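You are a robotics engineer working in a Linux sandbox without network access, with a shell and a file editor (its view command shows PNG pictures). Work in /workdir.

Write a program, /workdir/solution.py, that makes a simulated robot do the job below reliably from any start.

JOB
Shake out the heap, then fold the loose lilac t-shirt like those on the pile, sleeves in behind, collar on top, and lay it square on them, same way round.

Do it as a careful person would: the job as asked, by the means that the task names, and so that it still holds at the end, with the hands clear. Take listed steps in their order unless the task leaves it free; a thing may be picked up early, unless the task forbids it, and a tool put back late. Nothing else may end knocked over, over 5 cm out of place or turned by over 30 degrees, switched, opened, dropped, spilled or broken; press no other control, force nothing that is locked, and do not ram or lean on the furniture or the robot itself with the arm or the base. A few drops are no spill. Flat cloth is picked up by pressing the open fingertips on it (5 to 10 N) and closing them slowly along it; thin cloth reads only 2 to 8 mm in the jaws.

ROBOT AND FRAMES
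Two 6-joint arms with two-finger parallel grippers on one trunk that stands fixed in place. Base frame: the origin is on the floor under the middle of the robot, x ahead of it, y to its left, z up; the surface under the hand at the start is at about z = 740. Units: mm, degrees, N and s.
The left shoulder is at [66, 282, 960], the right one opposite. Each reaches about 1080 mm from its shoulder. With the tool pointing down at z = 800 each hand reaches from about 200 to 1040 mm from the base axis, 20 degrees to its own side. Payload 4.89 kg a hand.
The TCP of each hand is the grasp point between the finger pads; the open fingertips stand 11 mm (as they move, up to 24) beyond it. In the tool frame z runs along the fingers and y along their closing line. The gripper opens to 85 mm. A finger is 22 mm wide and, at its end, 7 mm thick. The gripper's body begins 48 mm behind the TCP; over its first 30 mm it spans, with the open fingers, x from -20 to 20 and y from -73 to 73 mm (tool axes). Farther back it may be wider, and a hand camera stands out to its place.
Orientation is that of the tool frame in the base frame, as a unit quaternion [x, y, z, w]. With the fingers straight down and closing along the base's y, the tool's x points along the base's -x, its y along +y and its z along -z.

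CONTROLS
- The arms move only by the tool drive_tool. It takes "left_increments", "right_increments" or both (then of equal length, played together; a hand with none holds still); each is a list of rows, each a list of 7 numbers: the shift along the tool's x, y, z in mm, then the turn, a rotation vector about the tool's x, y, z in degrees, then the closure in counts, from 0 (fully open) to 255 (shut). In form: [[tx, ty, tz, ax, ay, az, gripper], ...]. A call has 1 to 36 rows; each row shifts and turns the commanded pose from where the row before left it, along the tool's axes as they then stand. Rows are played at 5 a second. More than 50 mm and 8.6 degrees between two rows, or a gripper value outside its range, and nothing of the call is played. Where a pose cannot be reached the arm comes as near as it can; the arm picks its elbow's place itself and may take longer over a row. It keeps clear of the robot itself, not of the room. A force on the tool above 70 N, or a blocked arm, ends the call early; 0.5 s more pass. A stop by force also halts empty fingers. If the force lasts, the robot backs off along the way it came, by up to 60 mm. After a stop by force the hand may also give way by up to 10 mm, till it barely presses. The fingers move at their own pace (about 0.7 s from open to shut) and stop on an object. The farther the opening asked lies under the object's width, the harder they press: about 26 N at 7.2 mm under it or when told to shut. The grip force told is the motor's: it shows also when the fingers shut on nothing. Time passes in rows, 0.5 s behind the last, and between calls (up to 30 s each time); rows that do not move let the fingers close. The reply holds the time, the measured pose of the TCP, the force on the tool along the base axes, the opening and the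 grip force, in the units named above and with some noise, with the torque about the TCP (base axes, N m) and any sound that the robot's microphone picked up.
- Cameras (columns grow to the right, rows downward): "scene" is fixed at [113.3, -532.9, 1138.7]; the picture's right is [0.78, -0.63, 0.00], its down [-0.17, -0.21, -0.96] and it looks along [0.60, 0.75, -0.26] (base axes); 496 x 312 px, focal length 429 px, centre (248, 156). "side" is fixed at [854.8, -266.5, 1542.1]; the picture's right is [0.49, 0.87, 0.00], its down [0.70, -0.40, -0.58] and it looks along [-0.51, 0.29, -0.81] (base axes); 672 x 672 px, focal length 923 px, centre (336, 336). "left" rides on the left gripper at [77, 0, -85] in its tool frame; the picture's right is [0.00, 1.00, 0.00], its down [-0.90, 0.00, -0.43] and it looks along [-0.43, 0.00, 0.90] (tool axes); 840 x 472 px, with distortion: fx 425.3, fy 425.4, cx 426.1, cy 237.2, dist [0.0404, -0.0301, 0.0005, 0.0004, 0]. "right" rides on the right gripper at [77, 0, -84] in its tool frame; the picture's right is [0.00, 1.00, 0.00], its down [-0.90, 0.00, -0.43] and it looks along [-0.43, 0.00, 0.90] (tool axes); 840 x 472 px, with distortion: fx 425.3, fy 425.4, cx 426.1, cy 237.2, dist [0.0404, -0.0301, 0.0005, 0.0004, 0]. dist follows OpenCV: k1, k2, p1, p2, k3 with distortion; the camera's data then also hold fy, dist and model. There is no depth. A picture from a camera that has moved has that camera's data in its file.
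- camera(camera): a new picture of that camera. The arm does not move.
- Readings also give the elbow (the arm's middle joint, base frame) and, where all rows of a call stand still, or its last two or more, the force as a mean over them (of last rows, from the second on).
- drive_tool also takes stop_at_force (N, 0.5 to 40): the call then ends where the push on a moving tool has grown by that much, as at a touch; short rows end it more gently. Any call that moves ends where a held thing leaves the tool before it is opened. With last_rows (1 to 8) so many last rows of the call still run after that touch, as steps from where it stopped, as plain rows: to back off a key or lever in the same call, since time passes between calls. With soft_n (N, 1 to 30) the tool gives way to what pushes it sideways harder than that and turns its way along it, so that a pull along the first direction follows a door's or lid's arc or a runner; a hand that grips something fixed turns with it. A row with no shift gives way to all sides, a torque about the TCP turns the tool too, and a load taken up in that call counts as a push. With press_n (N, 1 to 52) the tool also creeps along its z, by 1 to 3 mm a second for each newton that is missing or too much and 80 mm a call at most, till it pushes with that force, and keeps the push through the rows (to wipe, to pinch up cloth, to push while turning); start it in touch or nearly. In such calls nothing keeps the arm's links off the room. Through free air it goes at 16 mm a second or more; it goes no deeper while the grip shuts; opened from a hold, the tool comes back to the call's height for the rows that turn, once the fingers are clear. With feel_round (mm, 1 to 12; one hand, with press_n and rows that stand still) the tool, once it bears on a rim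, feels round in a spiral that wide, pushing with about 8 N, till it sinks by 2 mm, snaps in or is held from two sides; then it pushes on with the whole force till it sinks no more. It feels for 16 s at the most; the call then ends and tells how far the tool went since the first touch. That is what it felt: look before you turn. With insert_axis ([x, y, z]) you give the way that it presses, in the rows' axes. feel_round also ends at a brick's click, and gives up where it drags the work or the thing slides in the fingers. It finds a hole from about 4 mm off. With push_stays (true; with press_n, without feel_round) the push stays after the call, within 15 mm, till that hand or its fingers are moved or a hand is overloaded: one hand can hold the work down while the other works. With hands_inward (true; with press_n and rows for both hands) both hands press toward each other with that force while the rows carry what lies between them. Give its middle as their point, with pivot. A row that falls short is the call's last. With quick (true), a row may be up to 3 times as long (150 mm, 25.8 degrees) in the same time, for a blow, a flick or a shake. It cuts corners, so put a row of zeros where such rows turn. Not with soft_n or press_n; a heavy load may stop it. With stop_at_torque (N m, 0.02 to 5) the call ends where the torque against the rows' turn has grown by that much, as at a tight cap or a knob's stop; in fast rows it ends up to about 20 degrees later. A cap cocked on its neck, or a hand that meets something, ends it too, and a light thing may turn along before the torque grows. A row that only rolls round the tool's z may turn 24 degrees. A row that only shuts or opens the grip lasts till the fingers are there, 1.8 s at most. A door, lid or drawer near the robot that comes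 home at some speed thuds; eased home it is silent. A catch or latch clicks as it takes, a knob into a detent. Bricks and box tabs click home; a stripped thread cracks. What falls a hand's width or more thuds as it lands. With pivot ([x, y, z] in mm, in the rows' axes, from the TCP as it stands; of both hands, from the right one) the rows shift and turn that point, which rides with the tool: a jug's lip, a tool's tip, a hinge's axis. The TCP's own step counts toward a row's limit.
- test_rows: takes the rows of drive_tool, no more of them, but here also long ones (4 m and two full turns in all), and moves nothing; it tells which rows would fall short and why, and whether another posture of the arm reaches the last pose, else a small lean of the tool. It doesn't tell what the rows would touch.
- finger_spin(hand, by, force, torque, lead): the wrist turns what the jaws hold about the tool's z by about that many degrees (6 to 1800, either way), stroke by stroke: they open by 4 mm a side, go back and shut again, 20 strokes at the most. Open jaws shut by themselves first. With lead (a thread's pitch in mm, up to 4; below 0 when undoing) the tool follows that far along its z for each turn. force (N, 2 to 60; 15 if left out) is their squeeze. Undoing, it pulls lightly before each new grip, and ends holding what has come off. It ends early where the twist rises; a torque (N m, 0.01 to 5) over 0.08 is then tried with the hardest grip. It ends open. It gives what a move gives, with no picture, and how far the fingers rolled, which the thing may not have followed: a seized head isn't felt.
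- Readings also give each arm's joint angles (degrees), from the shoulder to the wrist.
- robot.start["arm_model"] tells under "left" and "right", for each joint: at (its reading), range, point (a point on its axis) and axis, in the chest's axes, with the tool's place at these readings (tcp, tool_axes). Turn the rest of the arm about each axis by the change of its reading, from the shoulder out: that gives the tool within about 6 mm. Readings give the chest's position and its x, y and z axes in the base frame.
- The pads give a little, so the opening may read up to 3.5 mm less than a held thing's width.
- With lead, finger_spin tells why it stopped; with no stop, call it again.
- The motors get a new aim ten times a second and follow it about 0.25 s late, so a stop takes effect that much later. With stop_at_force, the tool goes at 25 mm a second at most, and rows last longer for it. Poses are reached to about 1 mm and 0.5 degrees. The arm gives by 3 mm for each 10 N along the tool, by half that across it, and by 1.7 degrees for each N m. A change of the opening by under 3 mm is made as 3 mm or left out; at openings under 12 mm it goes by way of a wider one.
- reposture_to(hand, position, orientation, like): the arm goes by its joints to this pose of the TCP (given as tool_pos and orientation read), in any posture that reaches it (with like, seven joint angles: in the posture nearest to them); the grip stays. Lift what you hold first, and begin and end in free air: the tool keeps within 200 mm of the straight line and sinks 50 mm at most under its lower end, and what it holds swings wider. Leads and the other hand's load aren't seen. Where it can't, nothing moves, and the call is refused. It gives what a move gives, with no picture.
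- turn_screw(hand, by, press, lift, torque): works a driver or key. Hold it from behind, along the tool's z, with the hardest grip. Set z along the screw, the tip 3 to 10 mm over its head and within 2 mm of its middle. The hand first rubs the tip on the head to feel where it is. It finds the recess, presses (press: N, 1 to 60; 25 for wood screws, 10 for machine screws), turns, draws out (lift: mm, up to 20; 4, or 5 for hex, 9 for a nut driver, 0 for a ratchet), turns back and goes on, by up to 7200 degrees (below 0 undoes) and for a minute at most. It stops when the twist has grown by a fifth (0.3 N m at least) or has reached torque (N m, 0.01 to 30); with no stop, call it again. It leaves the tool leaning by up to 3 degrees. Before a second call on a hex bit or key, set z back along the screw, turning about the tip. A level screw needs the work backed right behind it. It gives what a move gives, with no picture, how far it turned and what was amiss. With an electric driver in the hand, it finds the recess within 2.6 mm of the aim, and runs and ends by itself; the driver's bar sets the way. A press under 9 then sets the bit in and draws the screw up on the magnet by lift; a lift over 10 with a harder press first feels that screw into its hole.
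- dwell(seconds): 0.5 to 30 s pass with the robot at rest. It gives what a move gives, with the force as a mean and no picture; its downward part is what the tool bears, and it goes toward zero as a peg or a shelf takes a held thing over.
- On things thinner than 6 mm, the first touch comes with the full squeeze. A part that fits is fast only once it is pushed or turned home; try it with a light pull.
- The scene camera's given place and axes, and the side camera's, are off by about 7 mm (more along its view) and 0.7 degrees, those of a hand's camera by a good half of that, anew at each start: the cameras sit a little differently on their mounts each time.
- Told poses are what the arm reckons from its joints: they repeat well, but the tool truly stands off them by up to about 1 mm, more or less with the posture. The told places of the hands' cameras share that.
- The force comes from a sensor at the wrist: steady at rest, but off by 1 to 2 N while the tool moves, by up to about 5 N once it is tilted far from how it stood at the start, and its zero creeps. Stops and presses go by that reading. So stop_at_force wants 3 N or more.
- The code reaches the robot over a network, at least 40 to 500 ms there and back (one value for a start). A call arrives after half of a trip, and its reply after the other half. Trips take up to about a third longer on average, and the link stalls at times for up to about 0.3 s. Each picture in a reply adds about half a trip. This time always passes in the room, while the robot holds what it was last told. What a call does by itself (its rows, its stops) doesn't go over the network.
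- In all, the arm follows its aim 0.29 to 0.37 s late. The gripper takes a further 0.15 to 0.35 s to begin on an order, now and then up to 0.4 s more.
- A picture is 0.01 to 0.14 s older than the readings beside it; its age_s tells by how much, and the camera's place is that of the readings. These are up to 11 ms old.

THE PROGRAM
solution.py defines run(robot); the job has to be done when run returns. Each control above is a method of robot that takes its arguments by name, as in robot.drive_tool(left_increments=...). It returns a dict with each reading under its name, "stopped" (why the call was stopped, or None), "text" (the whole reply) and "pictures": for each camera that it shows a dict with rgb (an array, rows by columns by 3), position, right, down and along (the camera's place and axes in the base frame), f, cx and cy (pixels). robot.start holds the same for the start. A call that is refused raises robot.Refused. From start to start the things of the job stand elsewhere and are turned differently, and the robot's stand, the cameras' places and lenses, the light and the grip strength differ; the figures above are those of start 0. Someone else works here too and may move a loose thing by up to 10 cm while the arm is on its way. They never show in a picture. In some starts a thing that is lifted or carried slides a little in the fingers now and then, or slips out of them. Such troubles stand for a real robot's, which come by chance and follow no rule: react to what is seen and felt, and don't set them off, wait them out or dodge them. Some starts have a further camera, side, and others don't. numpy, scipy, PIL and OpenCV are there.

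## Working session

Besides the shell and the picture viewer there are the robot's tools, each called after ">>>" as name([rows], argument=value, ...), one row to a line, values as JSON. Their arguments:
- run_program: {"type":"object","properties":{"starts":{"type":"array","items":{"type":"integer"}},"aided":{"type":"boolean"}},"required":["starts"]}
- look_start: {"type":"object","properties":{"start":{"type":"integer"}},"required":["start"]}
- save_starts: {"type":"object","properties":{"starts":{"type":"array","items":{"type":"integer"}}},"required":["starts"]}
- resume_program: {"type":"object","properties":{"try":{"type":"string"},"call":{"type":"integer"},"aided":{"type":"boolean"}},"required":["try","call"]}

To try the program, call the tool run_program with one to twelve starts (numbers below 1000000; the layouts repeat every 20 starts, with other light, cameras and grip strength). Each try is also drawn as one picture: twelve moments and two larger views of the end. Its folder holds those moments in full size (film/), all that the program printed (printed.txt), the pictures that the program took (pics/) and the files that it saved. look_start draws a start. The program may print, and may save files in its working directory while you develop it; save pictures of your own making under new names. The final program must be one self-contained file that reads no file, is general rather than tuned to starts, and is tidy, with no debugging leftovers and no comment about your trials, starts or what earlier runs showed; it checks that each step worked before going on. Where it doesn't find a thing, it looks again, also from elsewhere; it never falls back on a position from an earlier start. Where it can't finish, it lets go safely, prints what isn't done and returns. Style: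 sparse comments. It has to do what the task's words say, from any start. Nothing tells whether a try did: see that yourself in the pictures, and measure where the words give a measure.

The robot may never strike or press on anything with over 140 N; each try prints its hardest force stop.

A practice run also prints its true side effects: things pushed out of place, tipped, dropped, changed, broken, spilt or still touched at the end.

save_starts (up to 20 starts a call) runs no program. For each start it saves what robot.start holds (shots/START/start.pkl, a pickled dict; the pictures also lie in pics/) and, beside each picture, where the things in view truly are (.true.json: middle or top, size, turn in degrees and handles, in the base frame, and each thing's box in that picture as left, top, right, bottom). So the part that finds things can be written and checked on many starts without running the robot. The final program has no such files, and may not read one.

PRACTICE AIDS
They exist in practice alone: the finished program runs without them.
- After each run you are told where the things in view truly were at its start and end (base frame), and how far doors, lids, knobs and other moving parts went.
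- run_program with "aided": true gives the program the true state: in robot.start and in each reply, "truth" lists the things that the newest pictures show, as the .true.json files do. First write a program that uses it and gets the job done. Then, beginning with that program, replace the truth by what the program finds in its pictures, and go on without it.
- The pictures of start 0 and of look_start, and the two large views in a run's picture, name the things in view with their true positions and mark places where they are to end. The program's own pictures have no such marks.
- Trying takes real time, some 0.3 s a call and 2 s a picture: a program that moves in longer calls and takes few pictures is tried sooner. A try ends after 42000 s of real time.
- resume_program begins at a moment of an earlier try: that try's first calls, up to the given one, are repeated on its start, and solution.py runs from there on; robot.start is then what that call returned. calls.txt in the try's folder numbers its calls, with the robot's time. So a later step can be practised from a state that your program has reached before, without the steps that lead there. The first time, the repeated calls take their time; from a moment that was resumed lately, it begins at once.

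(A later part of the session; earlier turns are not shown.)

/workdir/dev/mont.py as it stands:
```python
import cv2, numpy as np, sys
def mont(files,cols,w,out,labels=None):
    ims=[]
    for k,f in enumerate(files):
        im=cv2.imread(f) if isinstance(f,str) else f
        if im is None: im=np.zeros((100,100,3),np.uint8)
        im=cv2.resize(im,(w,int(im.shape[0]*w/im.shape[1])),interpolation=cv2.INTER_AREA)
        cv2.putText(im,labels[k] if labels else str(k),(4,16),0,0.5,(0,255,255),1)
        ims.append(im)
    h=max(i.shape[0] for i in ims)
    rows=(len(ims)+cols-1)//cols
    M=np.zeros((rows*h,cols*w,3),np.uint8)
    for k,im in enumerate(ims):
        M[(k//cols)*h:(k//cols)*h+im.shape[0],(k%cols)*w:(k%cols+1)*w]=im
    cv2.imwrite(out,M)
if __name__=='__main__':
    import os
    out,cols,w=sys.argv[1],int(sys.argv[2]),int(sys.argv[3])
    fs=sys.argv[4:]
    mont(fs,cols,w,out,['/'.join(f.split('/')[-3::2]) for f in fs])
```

```bash
cd /workdir
ls runs/007_start0 runs/007_start0/pics | tr '\n' ' '; echo; cat runs/007_start0/calls.txt | sed -n 76,111p | cut -c1-200
```

```text
runs/007_start0: calls.txt film film.png pics printed.txt solution.py  runs/007_start0/pics: 000_left.json 000_left.png 000_right.json 000_right.png 000_scene.json 000_scene.png 000_side.json 000_side.png 002_left.json 002_left.png 003_right.json 003_right.png 005_left.json 005_left.png 006_right.json 006_right.png 009_right.json 009_right.png 019_left.json 019_left.png 038_left.json 038_left.png 039_right.json 039_right.png 042_left.json 042_left.png 043_right.json 043_right.png 060_left.json 060_left.png 061_right.json 061_right.png 064_left.json 064_left.png 065_right.json 065_right.png 076_scene.json 076_scene.png 081_left.json 081_left.png 082_right.json 082_right.png 084_left.json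 084_left.png 085_right.json 085_right.png 094_left.json 094_left.png 096_right.json 096_right.png 100_right.json 100_right.png 101_left.json 101_left.png 110_left.json 110_left.png 111_right.json 111_right.png 113_left.json 113_left.png 114_right.json 114_right.png 124_left.json 124_left.png 125_right.json 125_right.png 127_left.json 127_left.png 128_right.json 128_right.png 134_scene.json 134_scene.png 138_left.json 138_left.png 
76 182.9 s drive_tool
77 183.9 s drive_tool
78 184.1 s camera
79 184.5 s camera
80 187.7 s drive_tool
81 189.2 s drive_tool
82 195.8 s drive_tool
83 199.0 s drive_tool
84 201.5 s drive_tool
85 205.1 s drive_tool
86 205.3 s camera
87 205.6 s camera
88 208.6 s drive_tool
89 208.7 s camera
90 209.1 s camera
91 211.7 s drive_tool
92 213.1 s drive_tool
93 222.2 s dwell
94 226.8 s drive_tool
95 228.5 s drive_tool
96 230.8 s drive_tool
97 230.9 s camera
98 231.3 s camera
99 233.9 s drive_tool
100 234.1 s camera
101 234.4 s camera
102 236.0 s drive_tool
103 237.5 s drive_tool
104 244.7 s drive_tool
105 250.8 s drive_tool
106 251.1 s camera
107 255.3 s drive_tool
108 257.0 s drive_tool
109 260.2 s drive_tool
110 260.4 s camera
```

```bash
cd /workdir; python3 dev/mont.py dev/m.png 3 620 runs/007_start4/pics/{087_right,098_right,109_right,120_right}.png runs/007_start0/pics/{087_right,099_right,107_scene,111_left}.png runs/007_start13/pics/{086_right,100_right,108_scene,112_left}.png
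```

```text
[ WARN:0@0.007] global loadsave.cpp:275 findDecoder imread_('runs/007_start4/pics/087_right.png'): can't open/read file: check file path/integrity
[ WARN:0@0.008] global loadsave.cpp:275 findDecoder imread_('runs/007_start4/pics/098_right.png'): can't open/read file: check file path/integrity
[ WARN:0@0.009] global loadsave.cpp:275 findDecoder imread_('runs/007_start4/pics/109_right.png'): can't open/read file: check file path/integrity
[ WARN:0@0.009] global loadsave.cpp:275 findDecoder imread_('runs/007_start4/pics/120_right.png'): can't open/read file: check file path/integrity
[ WARN:0@0.010] global loadsave.cpp:275 findDecoder imread_('runs/007_start0/pics/087_right.png'): can't open/read file: check file path/integrity
[ WARN:0@0.010] global loadsave.cpp:275 findDecoder imread_('runs/007_start0/pics/099_right.png'): can't open/read file: check file path/integrity
[ WARN:0@0.011] global loadsave.cpp:275 findDecoder imread_('runs/007_start0/pics/107_scene.png'): can't open/read file: check file path/integrity
[ WARN:0@0.011] global loadsave.cpp:275 findDecoder imread_('runs/007_start0/pics/111_left.png'): can't open/read file: check file path/integrity
[ WARN:0@0.012] global loadsave.cpp:275 findDecoder imread_('runs/007_start13/pics/086_right.png'): can't open/read file: check file path/integrity
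[ WARN:0@0.027] global loadsave.cpp:275 findDecoder imread_('runs/007_start13/pics/108_scene.png'): can't open/read file: check file path/integrity
[ WARN:0@0.028] global loadsave.cpp:275 findDecoder imread_('runs/007_start13/pics/112_left.png'): can't open/read file: check file path/integrity
```

View /workdir/dev/m.png

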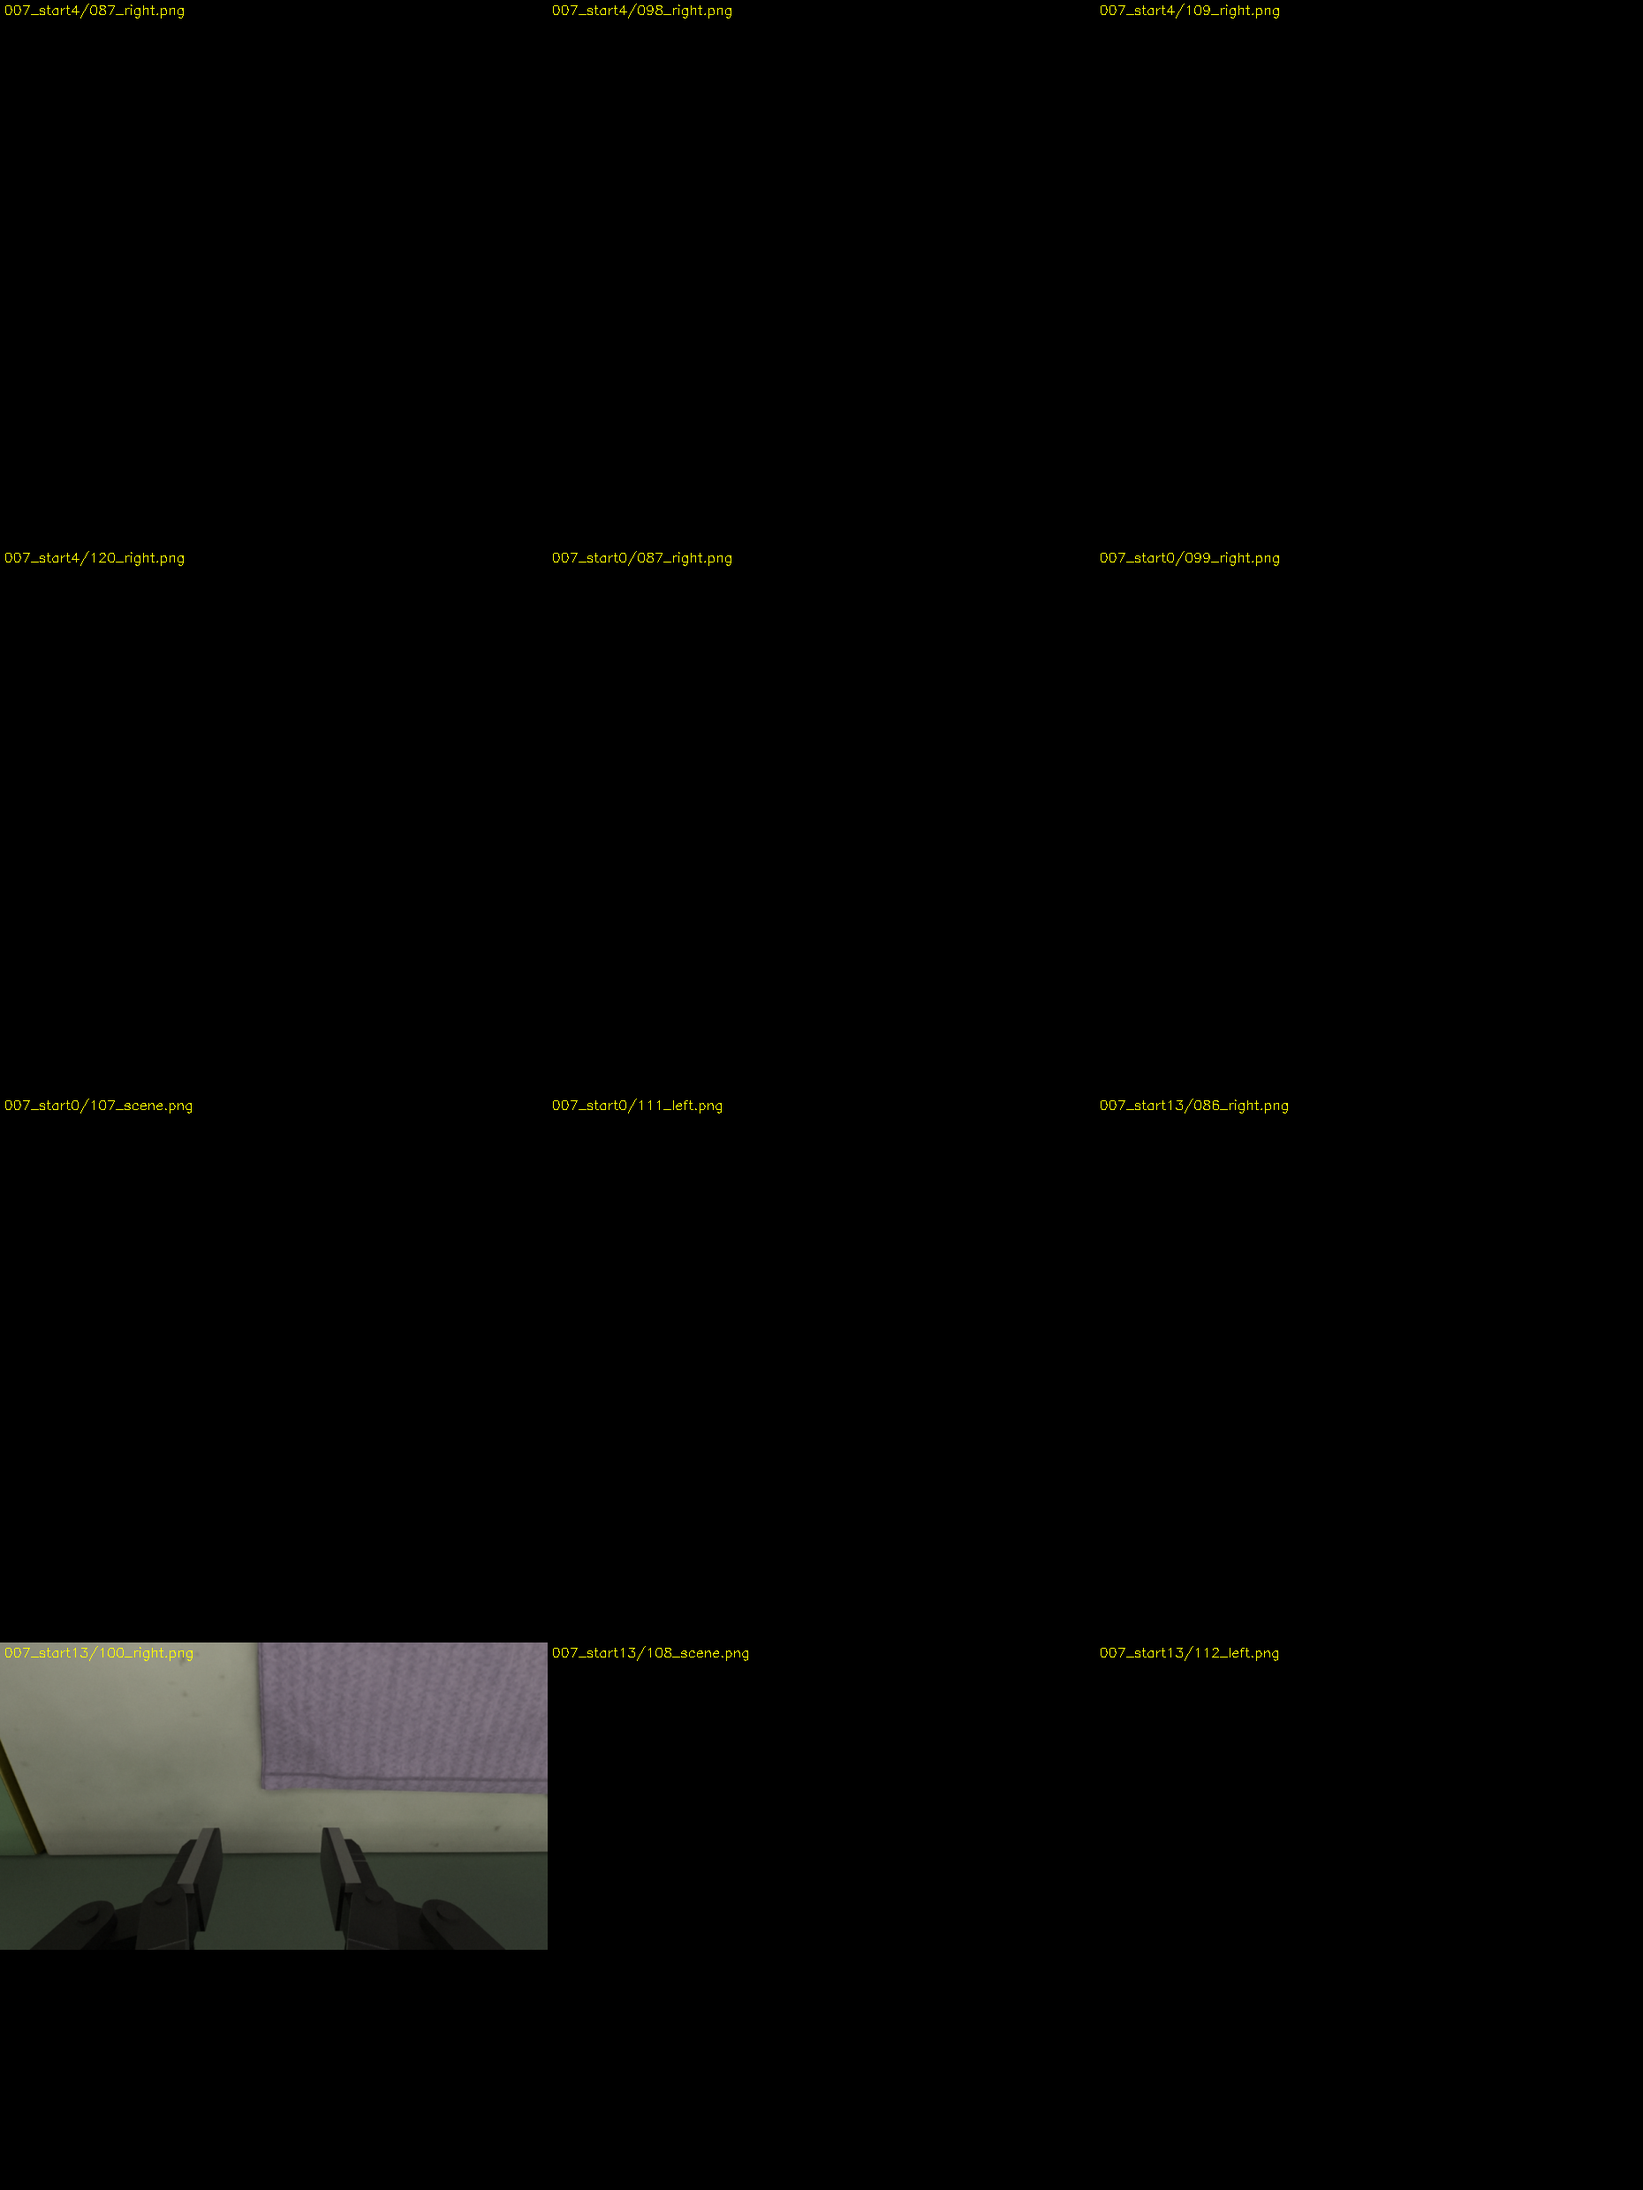

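```bash
cd /workdir; ls; ls dev; wc -l dev/*.py
```

```text
dev
pics
runs
shots
solution.py
start0
a_motion.py
b_vision.py
c1.py
c2.py
c_job.py
cloth.py
d_debug.py
dbg.py
e_var.py
f1.py
f2.py
f3.py
f4.py
g1.py
go.py
h.py
heaps
jit.py
kin.py
lib.py
m.png
m_a.png
m_b.png
m_left.png
m_right.png
m_scene.png
m_side.png
mk.sh
mock.py
mock0.py
mont.py
old_motion.py
p1.py
p2.py
p3.py
p4.py
piletex.png
r1.py
sol.py
st.py
summ.py
t1.py
t2.py
t3.py
util.py
v1.py
v2.py
v3.py
v4.py
v5.py
   207 dev/a_motion.py
   232 dev/b_vision.py
    22 dev/c1.py
    14 dev/c2.py
   531 dev/c_job.py
   171 dev/cloth.py
    79 dev/d_debug.py
    12 dev/dbg.py
     2 dev/e_var.py
    50 dev/f1.py
    24 dev/f2.py
    22 dev/f3.py
    18 dev/f4.py
    26 dev/g1.py
    10 dev/go.py
    22 dev/h.py
   127 dev/jit.py
    36 dev/kin.py
   107 dev/lib.py
   238 dev/mock.py
    54 dev/mock0.py
    20 dev/mont.py
   154 dev/old_motion.py
    26 dev/p1.py
    10 dev/p2.py
   246 dev/p3.py
    52 dev/p4.py
     9 dev/r1.py
  1051 dev/sol.py
     4 dev/st.py
     8 dev/summ.py
    23 dev/t1.py
    25 dev/t2.py
    11 dev/t3.py
    21 dev/util.py
    12 dev/v1.py
     9 dev/v2.py
     8 dev/v3.py
     6 dev/v4.py
    10 dev/v5.py
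  3709 total
```

```bash
cd /workdir; cat dev/a_motion.py
```

```text
"""Shakes out a heaped t-shirt, folds it like those on the pile and lays it on them."""
from collections import namedtuple

import cv2
import numpy as np
from scipy.spatial.transform import Rotation as Rot

HANDS = ("left", "right")
SIDE = {"left": 1, "right": -1}
TABLE = 740.0
DOWN = Rot.from_quat([0, 1, 0, 0])
FINGERTIP = np.array([0, 0, 24.0])
SHUT, AJAR, WIDE = 0.0, 46.0, 85.0


class Setback(Exception):
    """A step did not work; the shirt has to be taken up afresh."""


def norm(v):
    return np.linalg.norm(v, axis=-1)


def unit(v):
    return np.asarray(v, float) / max(norm(v), 1e-9)


def heading(v):
    return np.degrees(np.arctan2(v[1], v[0]))


def toward(angle):
    return np.array([np.cos(np.radians(angle)), np.sin(np.radians(angle))])


def left_of(v):
    return np.array([-v[1], v[0]])


def wrap(angle, period=360):
    return (angle + period / 2) % period - period / 2


def at(xy, height):
    return np.array([xy[0], xy[1], TABLE + height])


class Frame:
    """Flat coordinates (ahead, to the left) about an origin."""

    def __init__(self, origin, angle):
        self.origin, self.angle = np.array(origin, float), angle
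        self.axes = np.array([toward(angle), toward(angle + 90)])

    def local(self, points):
        return (np.asarray(points)[..., :2] - self.origin) @ self.axes.T

    def point(self, ahead, left=0.0):
        return self.origin + np.array([ahead, left]) @ self.axes

    def pair(self, ahead, width, height):
        """Both hands side by side, their cameras facing each other."""
        return {h: dict(pos=at(self.point(ahead, SIDE[h] * width / 2), height), yaw=self.angle - 90 * SIDE[h])
                for h in HANDS}


def frame_between(left, right):
    return Frame((left[:2] + right[:2]) / 2, wrap(heading(left - right) - 90))


def arm_base(hand):
    return np.array([60.0, 420.0 * SIDE[hand]])


def arm_plane(hand, p):
    """Heading of the arm's vertical plane, and the distance of p along it."""
    d = p[:2] - arm_base(hand)
    r = max(norm(d), 140)
    return heading(d) + SIDE[hand] * np.degrees(np.arcsin(127 / r)), np.sqrt(r * r - 127 ** 2)


TILTS = np.arange(-40.0, 96.0, 0.5)


def best_tilt(hand, p):
    """The least lean of the tool in the arm's plane that leaves the arm some reach to spare.

    Returns the lean and what is then left of the reach (below 0: out of reach)."""
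    s, c = np.sin(np.radians(TILTS)), np.cos(np.radians(TILTS))
    out, up = arm_plane(hand, p)[1] - 266 * s, p[2] - 960 + 266 * c
    outer = 814 - np.hypot(out - 100 * c, up - 100 * s)
    inner = out - np.interp(up, [200, 400], [252, 130])
    cost = np.abs(TILTS) + 0.05 * np.maximum(40 - outer, 0) ** 2 + 0.2 * np.maximum(16 - inner, 0) ** 2
    cost += 4 * np.maximum(TILTS - np.interp(p[2] - TABLE, [0, 60, 300], [35, 55, 95]), 0)
    i = np.argmin(cost)
    return TILTS[i], min(outer[i], inner[i] + 10)


def posture(hand, p, yaw, least=-90):
    """Heading of the arm's plane, lean of the tool in it, and the yaw as far as the wrist allows it."""
    plane = arm_plane(hand, p)[0]
    return np.array([plane, max(best_tilt(hand, p)[0], least), plane + np.clip(wrap(yaw - plane), -160, 160)])


def orientation(plane, lean, yaw):
    return Rot.from_rotvec(lean * np.append(toward(plane - 90), 0), degrees=True) * Rot.from_euler("z", yaw, degrees=True) * DOWN


def posture_of(hand, p, rot):
    plane, fingers = arm_plane(hand, p)[0], rot.apply([0, 0, 1])
    lean = np.degrees(np.arctan2(fingers[:2] @ toward(plane), -fingers[2]))
    upright = orientation(plane, lean, 0).inv() * rot
    return np.array([plane, lean, plane + wrap(-heading(upright.apply([1, 0, 0])) - plane)])


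def within_reach(hand, p):
    """p, drawn toward the arm's base if it lies too far out."""
    p = np.array(p, float)
    while best_tilt(hand, p)[1] < 3 and arm_plane(hand, p)[1] > 500:
        p[:2] -= 4 * unit(p[:2] - arm_base(hand))
    return p


def arms_apart(left, right):
    """How far the two arms pass each other, seen from above, with the hands at these points."""
    t = np.linspace(0.3, 1, 15)[:, None]
    a, b = (arm_base(h) + t * (p[:2] - arm_base(h)) for h, p in zip(HANDS, (left, right)))
    return norm(a[:, None] - b).min()


def row_between(start, end):
    (p, r, _), (q, s, opening) = start, end
    turn = r.inv() * s
    shift = r.inv().apply(q - p) + FINGERTIP - turn.apply(FINGERTIP)
    return [*map(float, shift), *map(float, turn.as_rotvec(degrees=True)), round(255 * (1 - opening / WIDE))]


class Arms:
    """Moves the fingertips of both hands through waypoints given in the base frame."""

    def __init__(self, robot):
        self.robot = robot
        self.now = robot.start
        self.opening = {h: WIDE for h in HANDS}
        self.lean = {h: -90 for h in HANDS}
        self.yaw = {h: heading(self.rot(h).apply([0, 1, 0])) - 90 for h in HANDS}

    def rot(self, hand):
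        return Rot.from_quat(self.now[hand + "_orientation"])

    def pos(self, hand):
        return self.now[hand + "_tool_pos"] + self.rot(hand).apply(FINGERTIP)

    def force(self, hand):
        return np.array(self.now[hand + "_contact_force"], float)

    def holds(self, hand):
        return self.opening[hand] == SHUT and self.now[hand + "_finger_gap"] > 0.7

    def drive(self, rows, **options):
        """Plays the rows; returns why they were cut short, if they were."""
        for h, r in rows.items():
            self.opening[h] = WIDE * (1 - r[-1][6] / 255)
        try:
            self.now = self.robot.drive_tool(**{h + "_increments": r for h, r in rows.items()}, **options)
        except self.robot.Refused as refusal:
            self.now = self.robot.dwell(seconds=0.5)
            return str(refusal)
        return self.now["stopped"]

    def still(self, hands, openings, **options):
        rows = [[0, 0, 0, 0, 0, 0, round(255 * (1 - o / WIDE))] for o in openings]
        return self.drive({h: rows for h in hands}, **options)

    def go(self, *legs, step=90.0):
        """Each leg maps a hand to a position or to a dict with pos, yaw and opening.

        A leg may give its own step (mm per row) or a least number of rows, or keep the tool's lean (stiff).
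        Returns the legs that were left undone."""
        hands = [h for h in HANDS if any(h in leg for leg in legs)]
        poses = {h: [(self.pos(h), self.rot(h), self.opening[h])] for h in hands}
        leg_of_row = []
        for k, leg in enumerate(legs):
            ends = {}
            for h in hands:
                p, rot, opening = poses[h][-1]
                want = leg.get(h, p) if isinstance(leg.get(h), dict) else {"pos": leg.get(h, p)}
                self.yaw[h] = want.get("yaw", self.yaw[h])
                q, start = within_reach(h, want["pos"]) if h in leg else p, posture_of(h, p, rot)
                end = posture(h, q, self.yaw[h], self.lean[h]) if h in leg and not leg.get("stiff") else start
                ends[h] = p, q, start, end, want.get("opening", opening)
            n = int(np.ceil(max(max(leg.get("rows", 1), norm(q - p) / leg.get("step", step), norm((end - start)[1:]) / 18)
                                for p, q, start, end, _ in ends.values()) - 1e-3))
            for h, (p, q, start, end, opening) in ends.items():
                poses[h] += [(p + t * (q - p), orientation(*(start + t * (end - start))), opening)
                             for t in np.arange(1, n + 1) / n]
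            leg_of_row += [k] * n
        rows = {h: [row_between(a, b) for a, b in zip(poses[h], poses[h][1:])] for h in hands}
        for i in range(0, len(rows[hands[0]]), 36):
            part = {h: rows[h][i:i + 36] for h in hands}
            quick = any(norm(r[:3]) > 49.9 or norm(r[3:6]) > 8.5 for h in hands for r in part[h])
            if self.drive(part, quick=quick):
                off = sum(norm([pose[0] - self.pos(h) for pose in poses[h][i:i + 36]]) for h in hands)
                return legs[leg_of_row[min(i + off.argmin(), len(leg_of_row) - 1)]:]
        return ()
```

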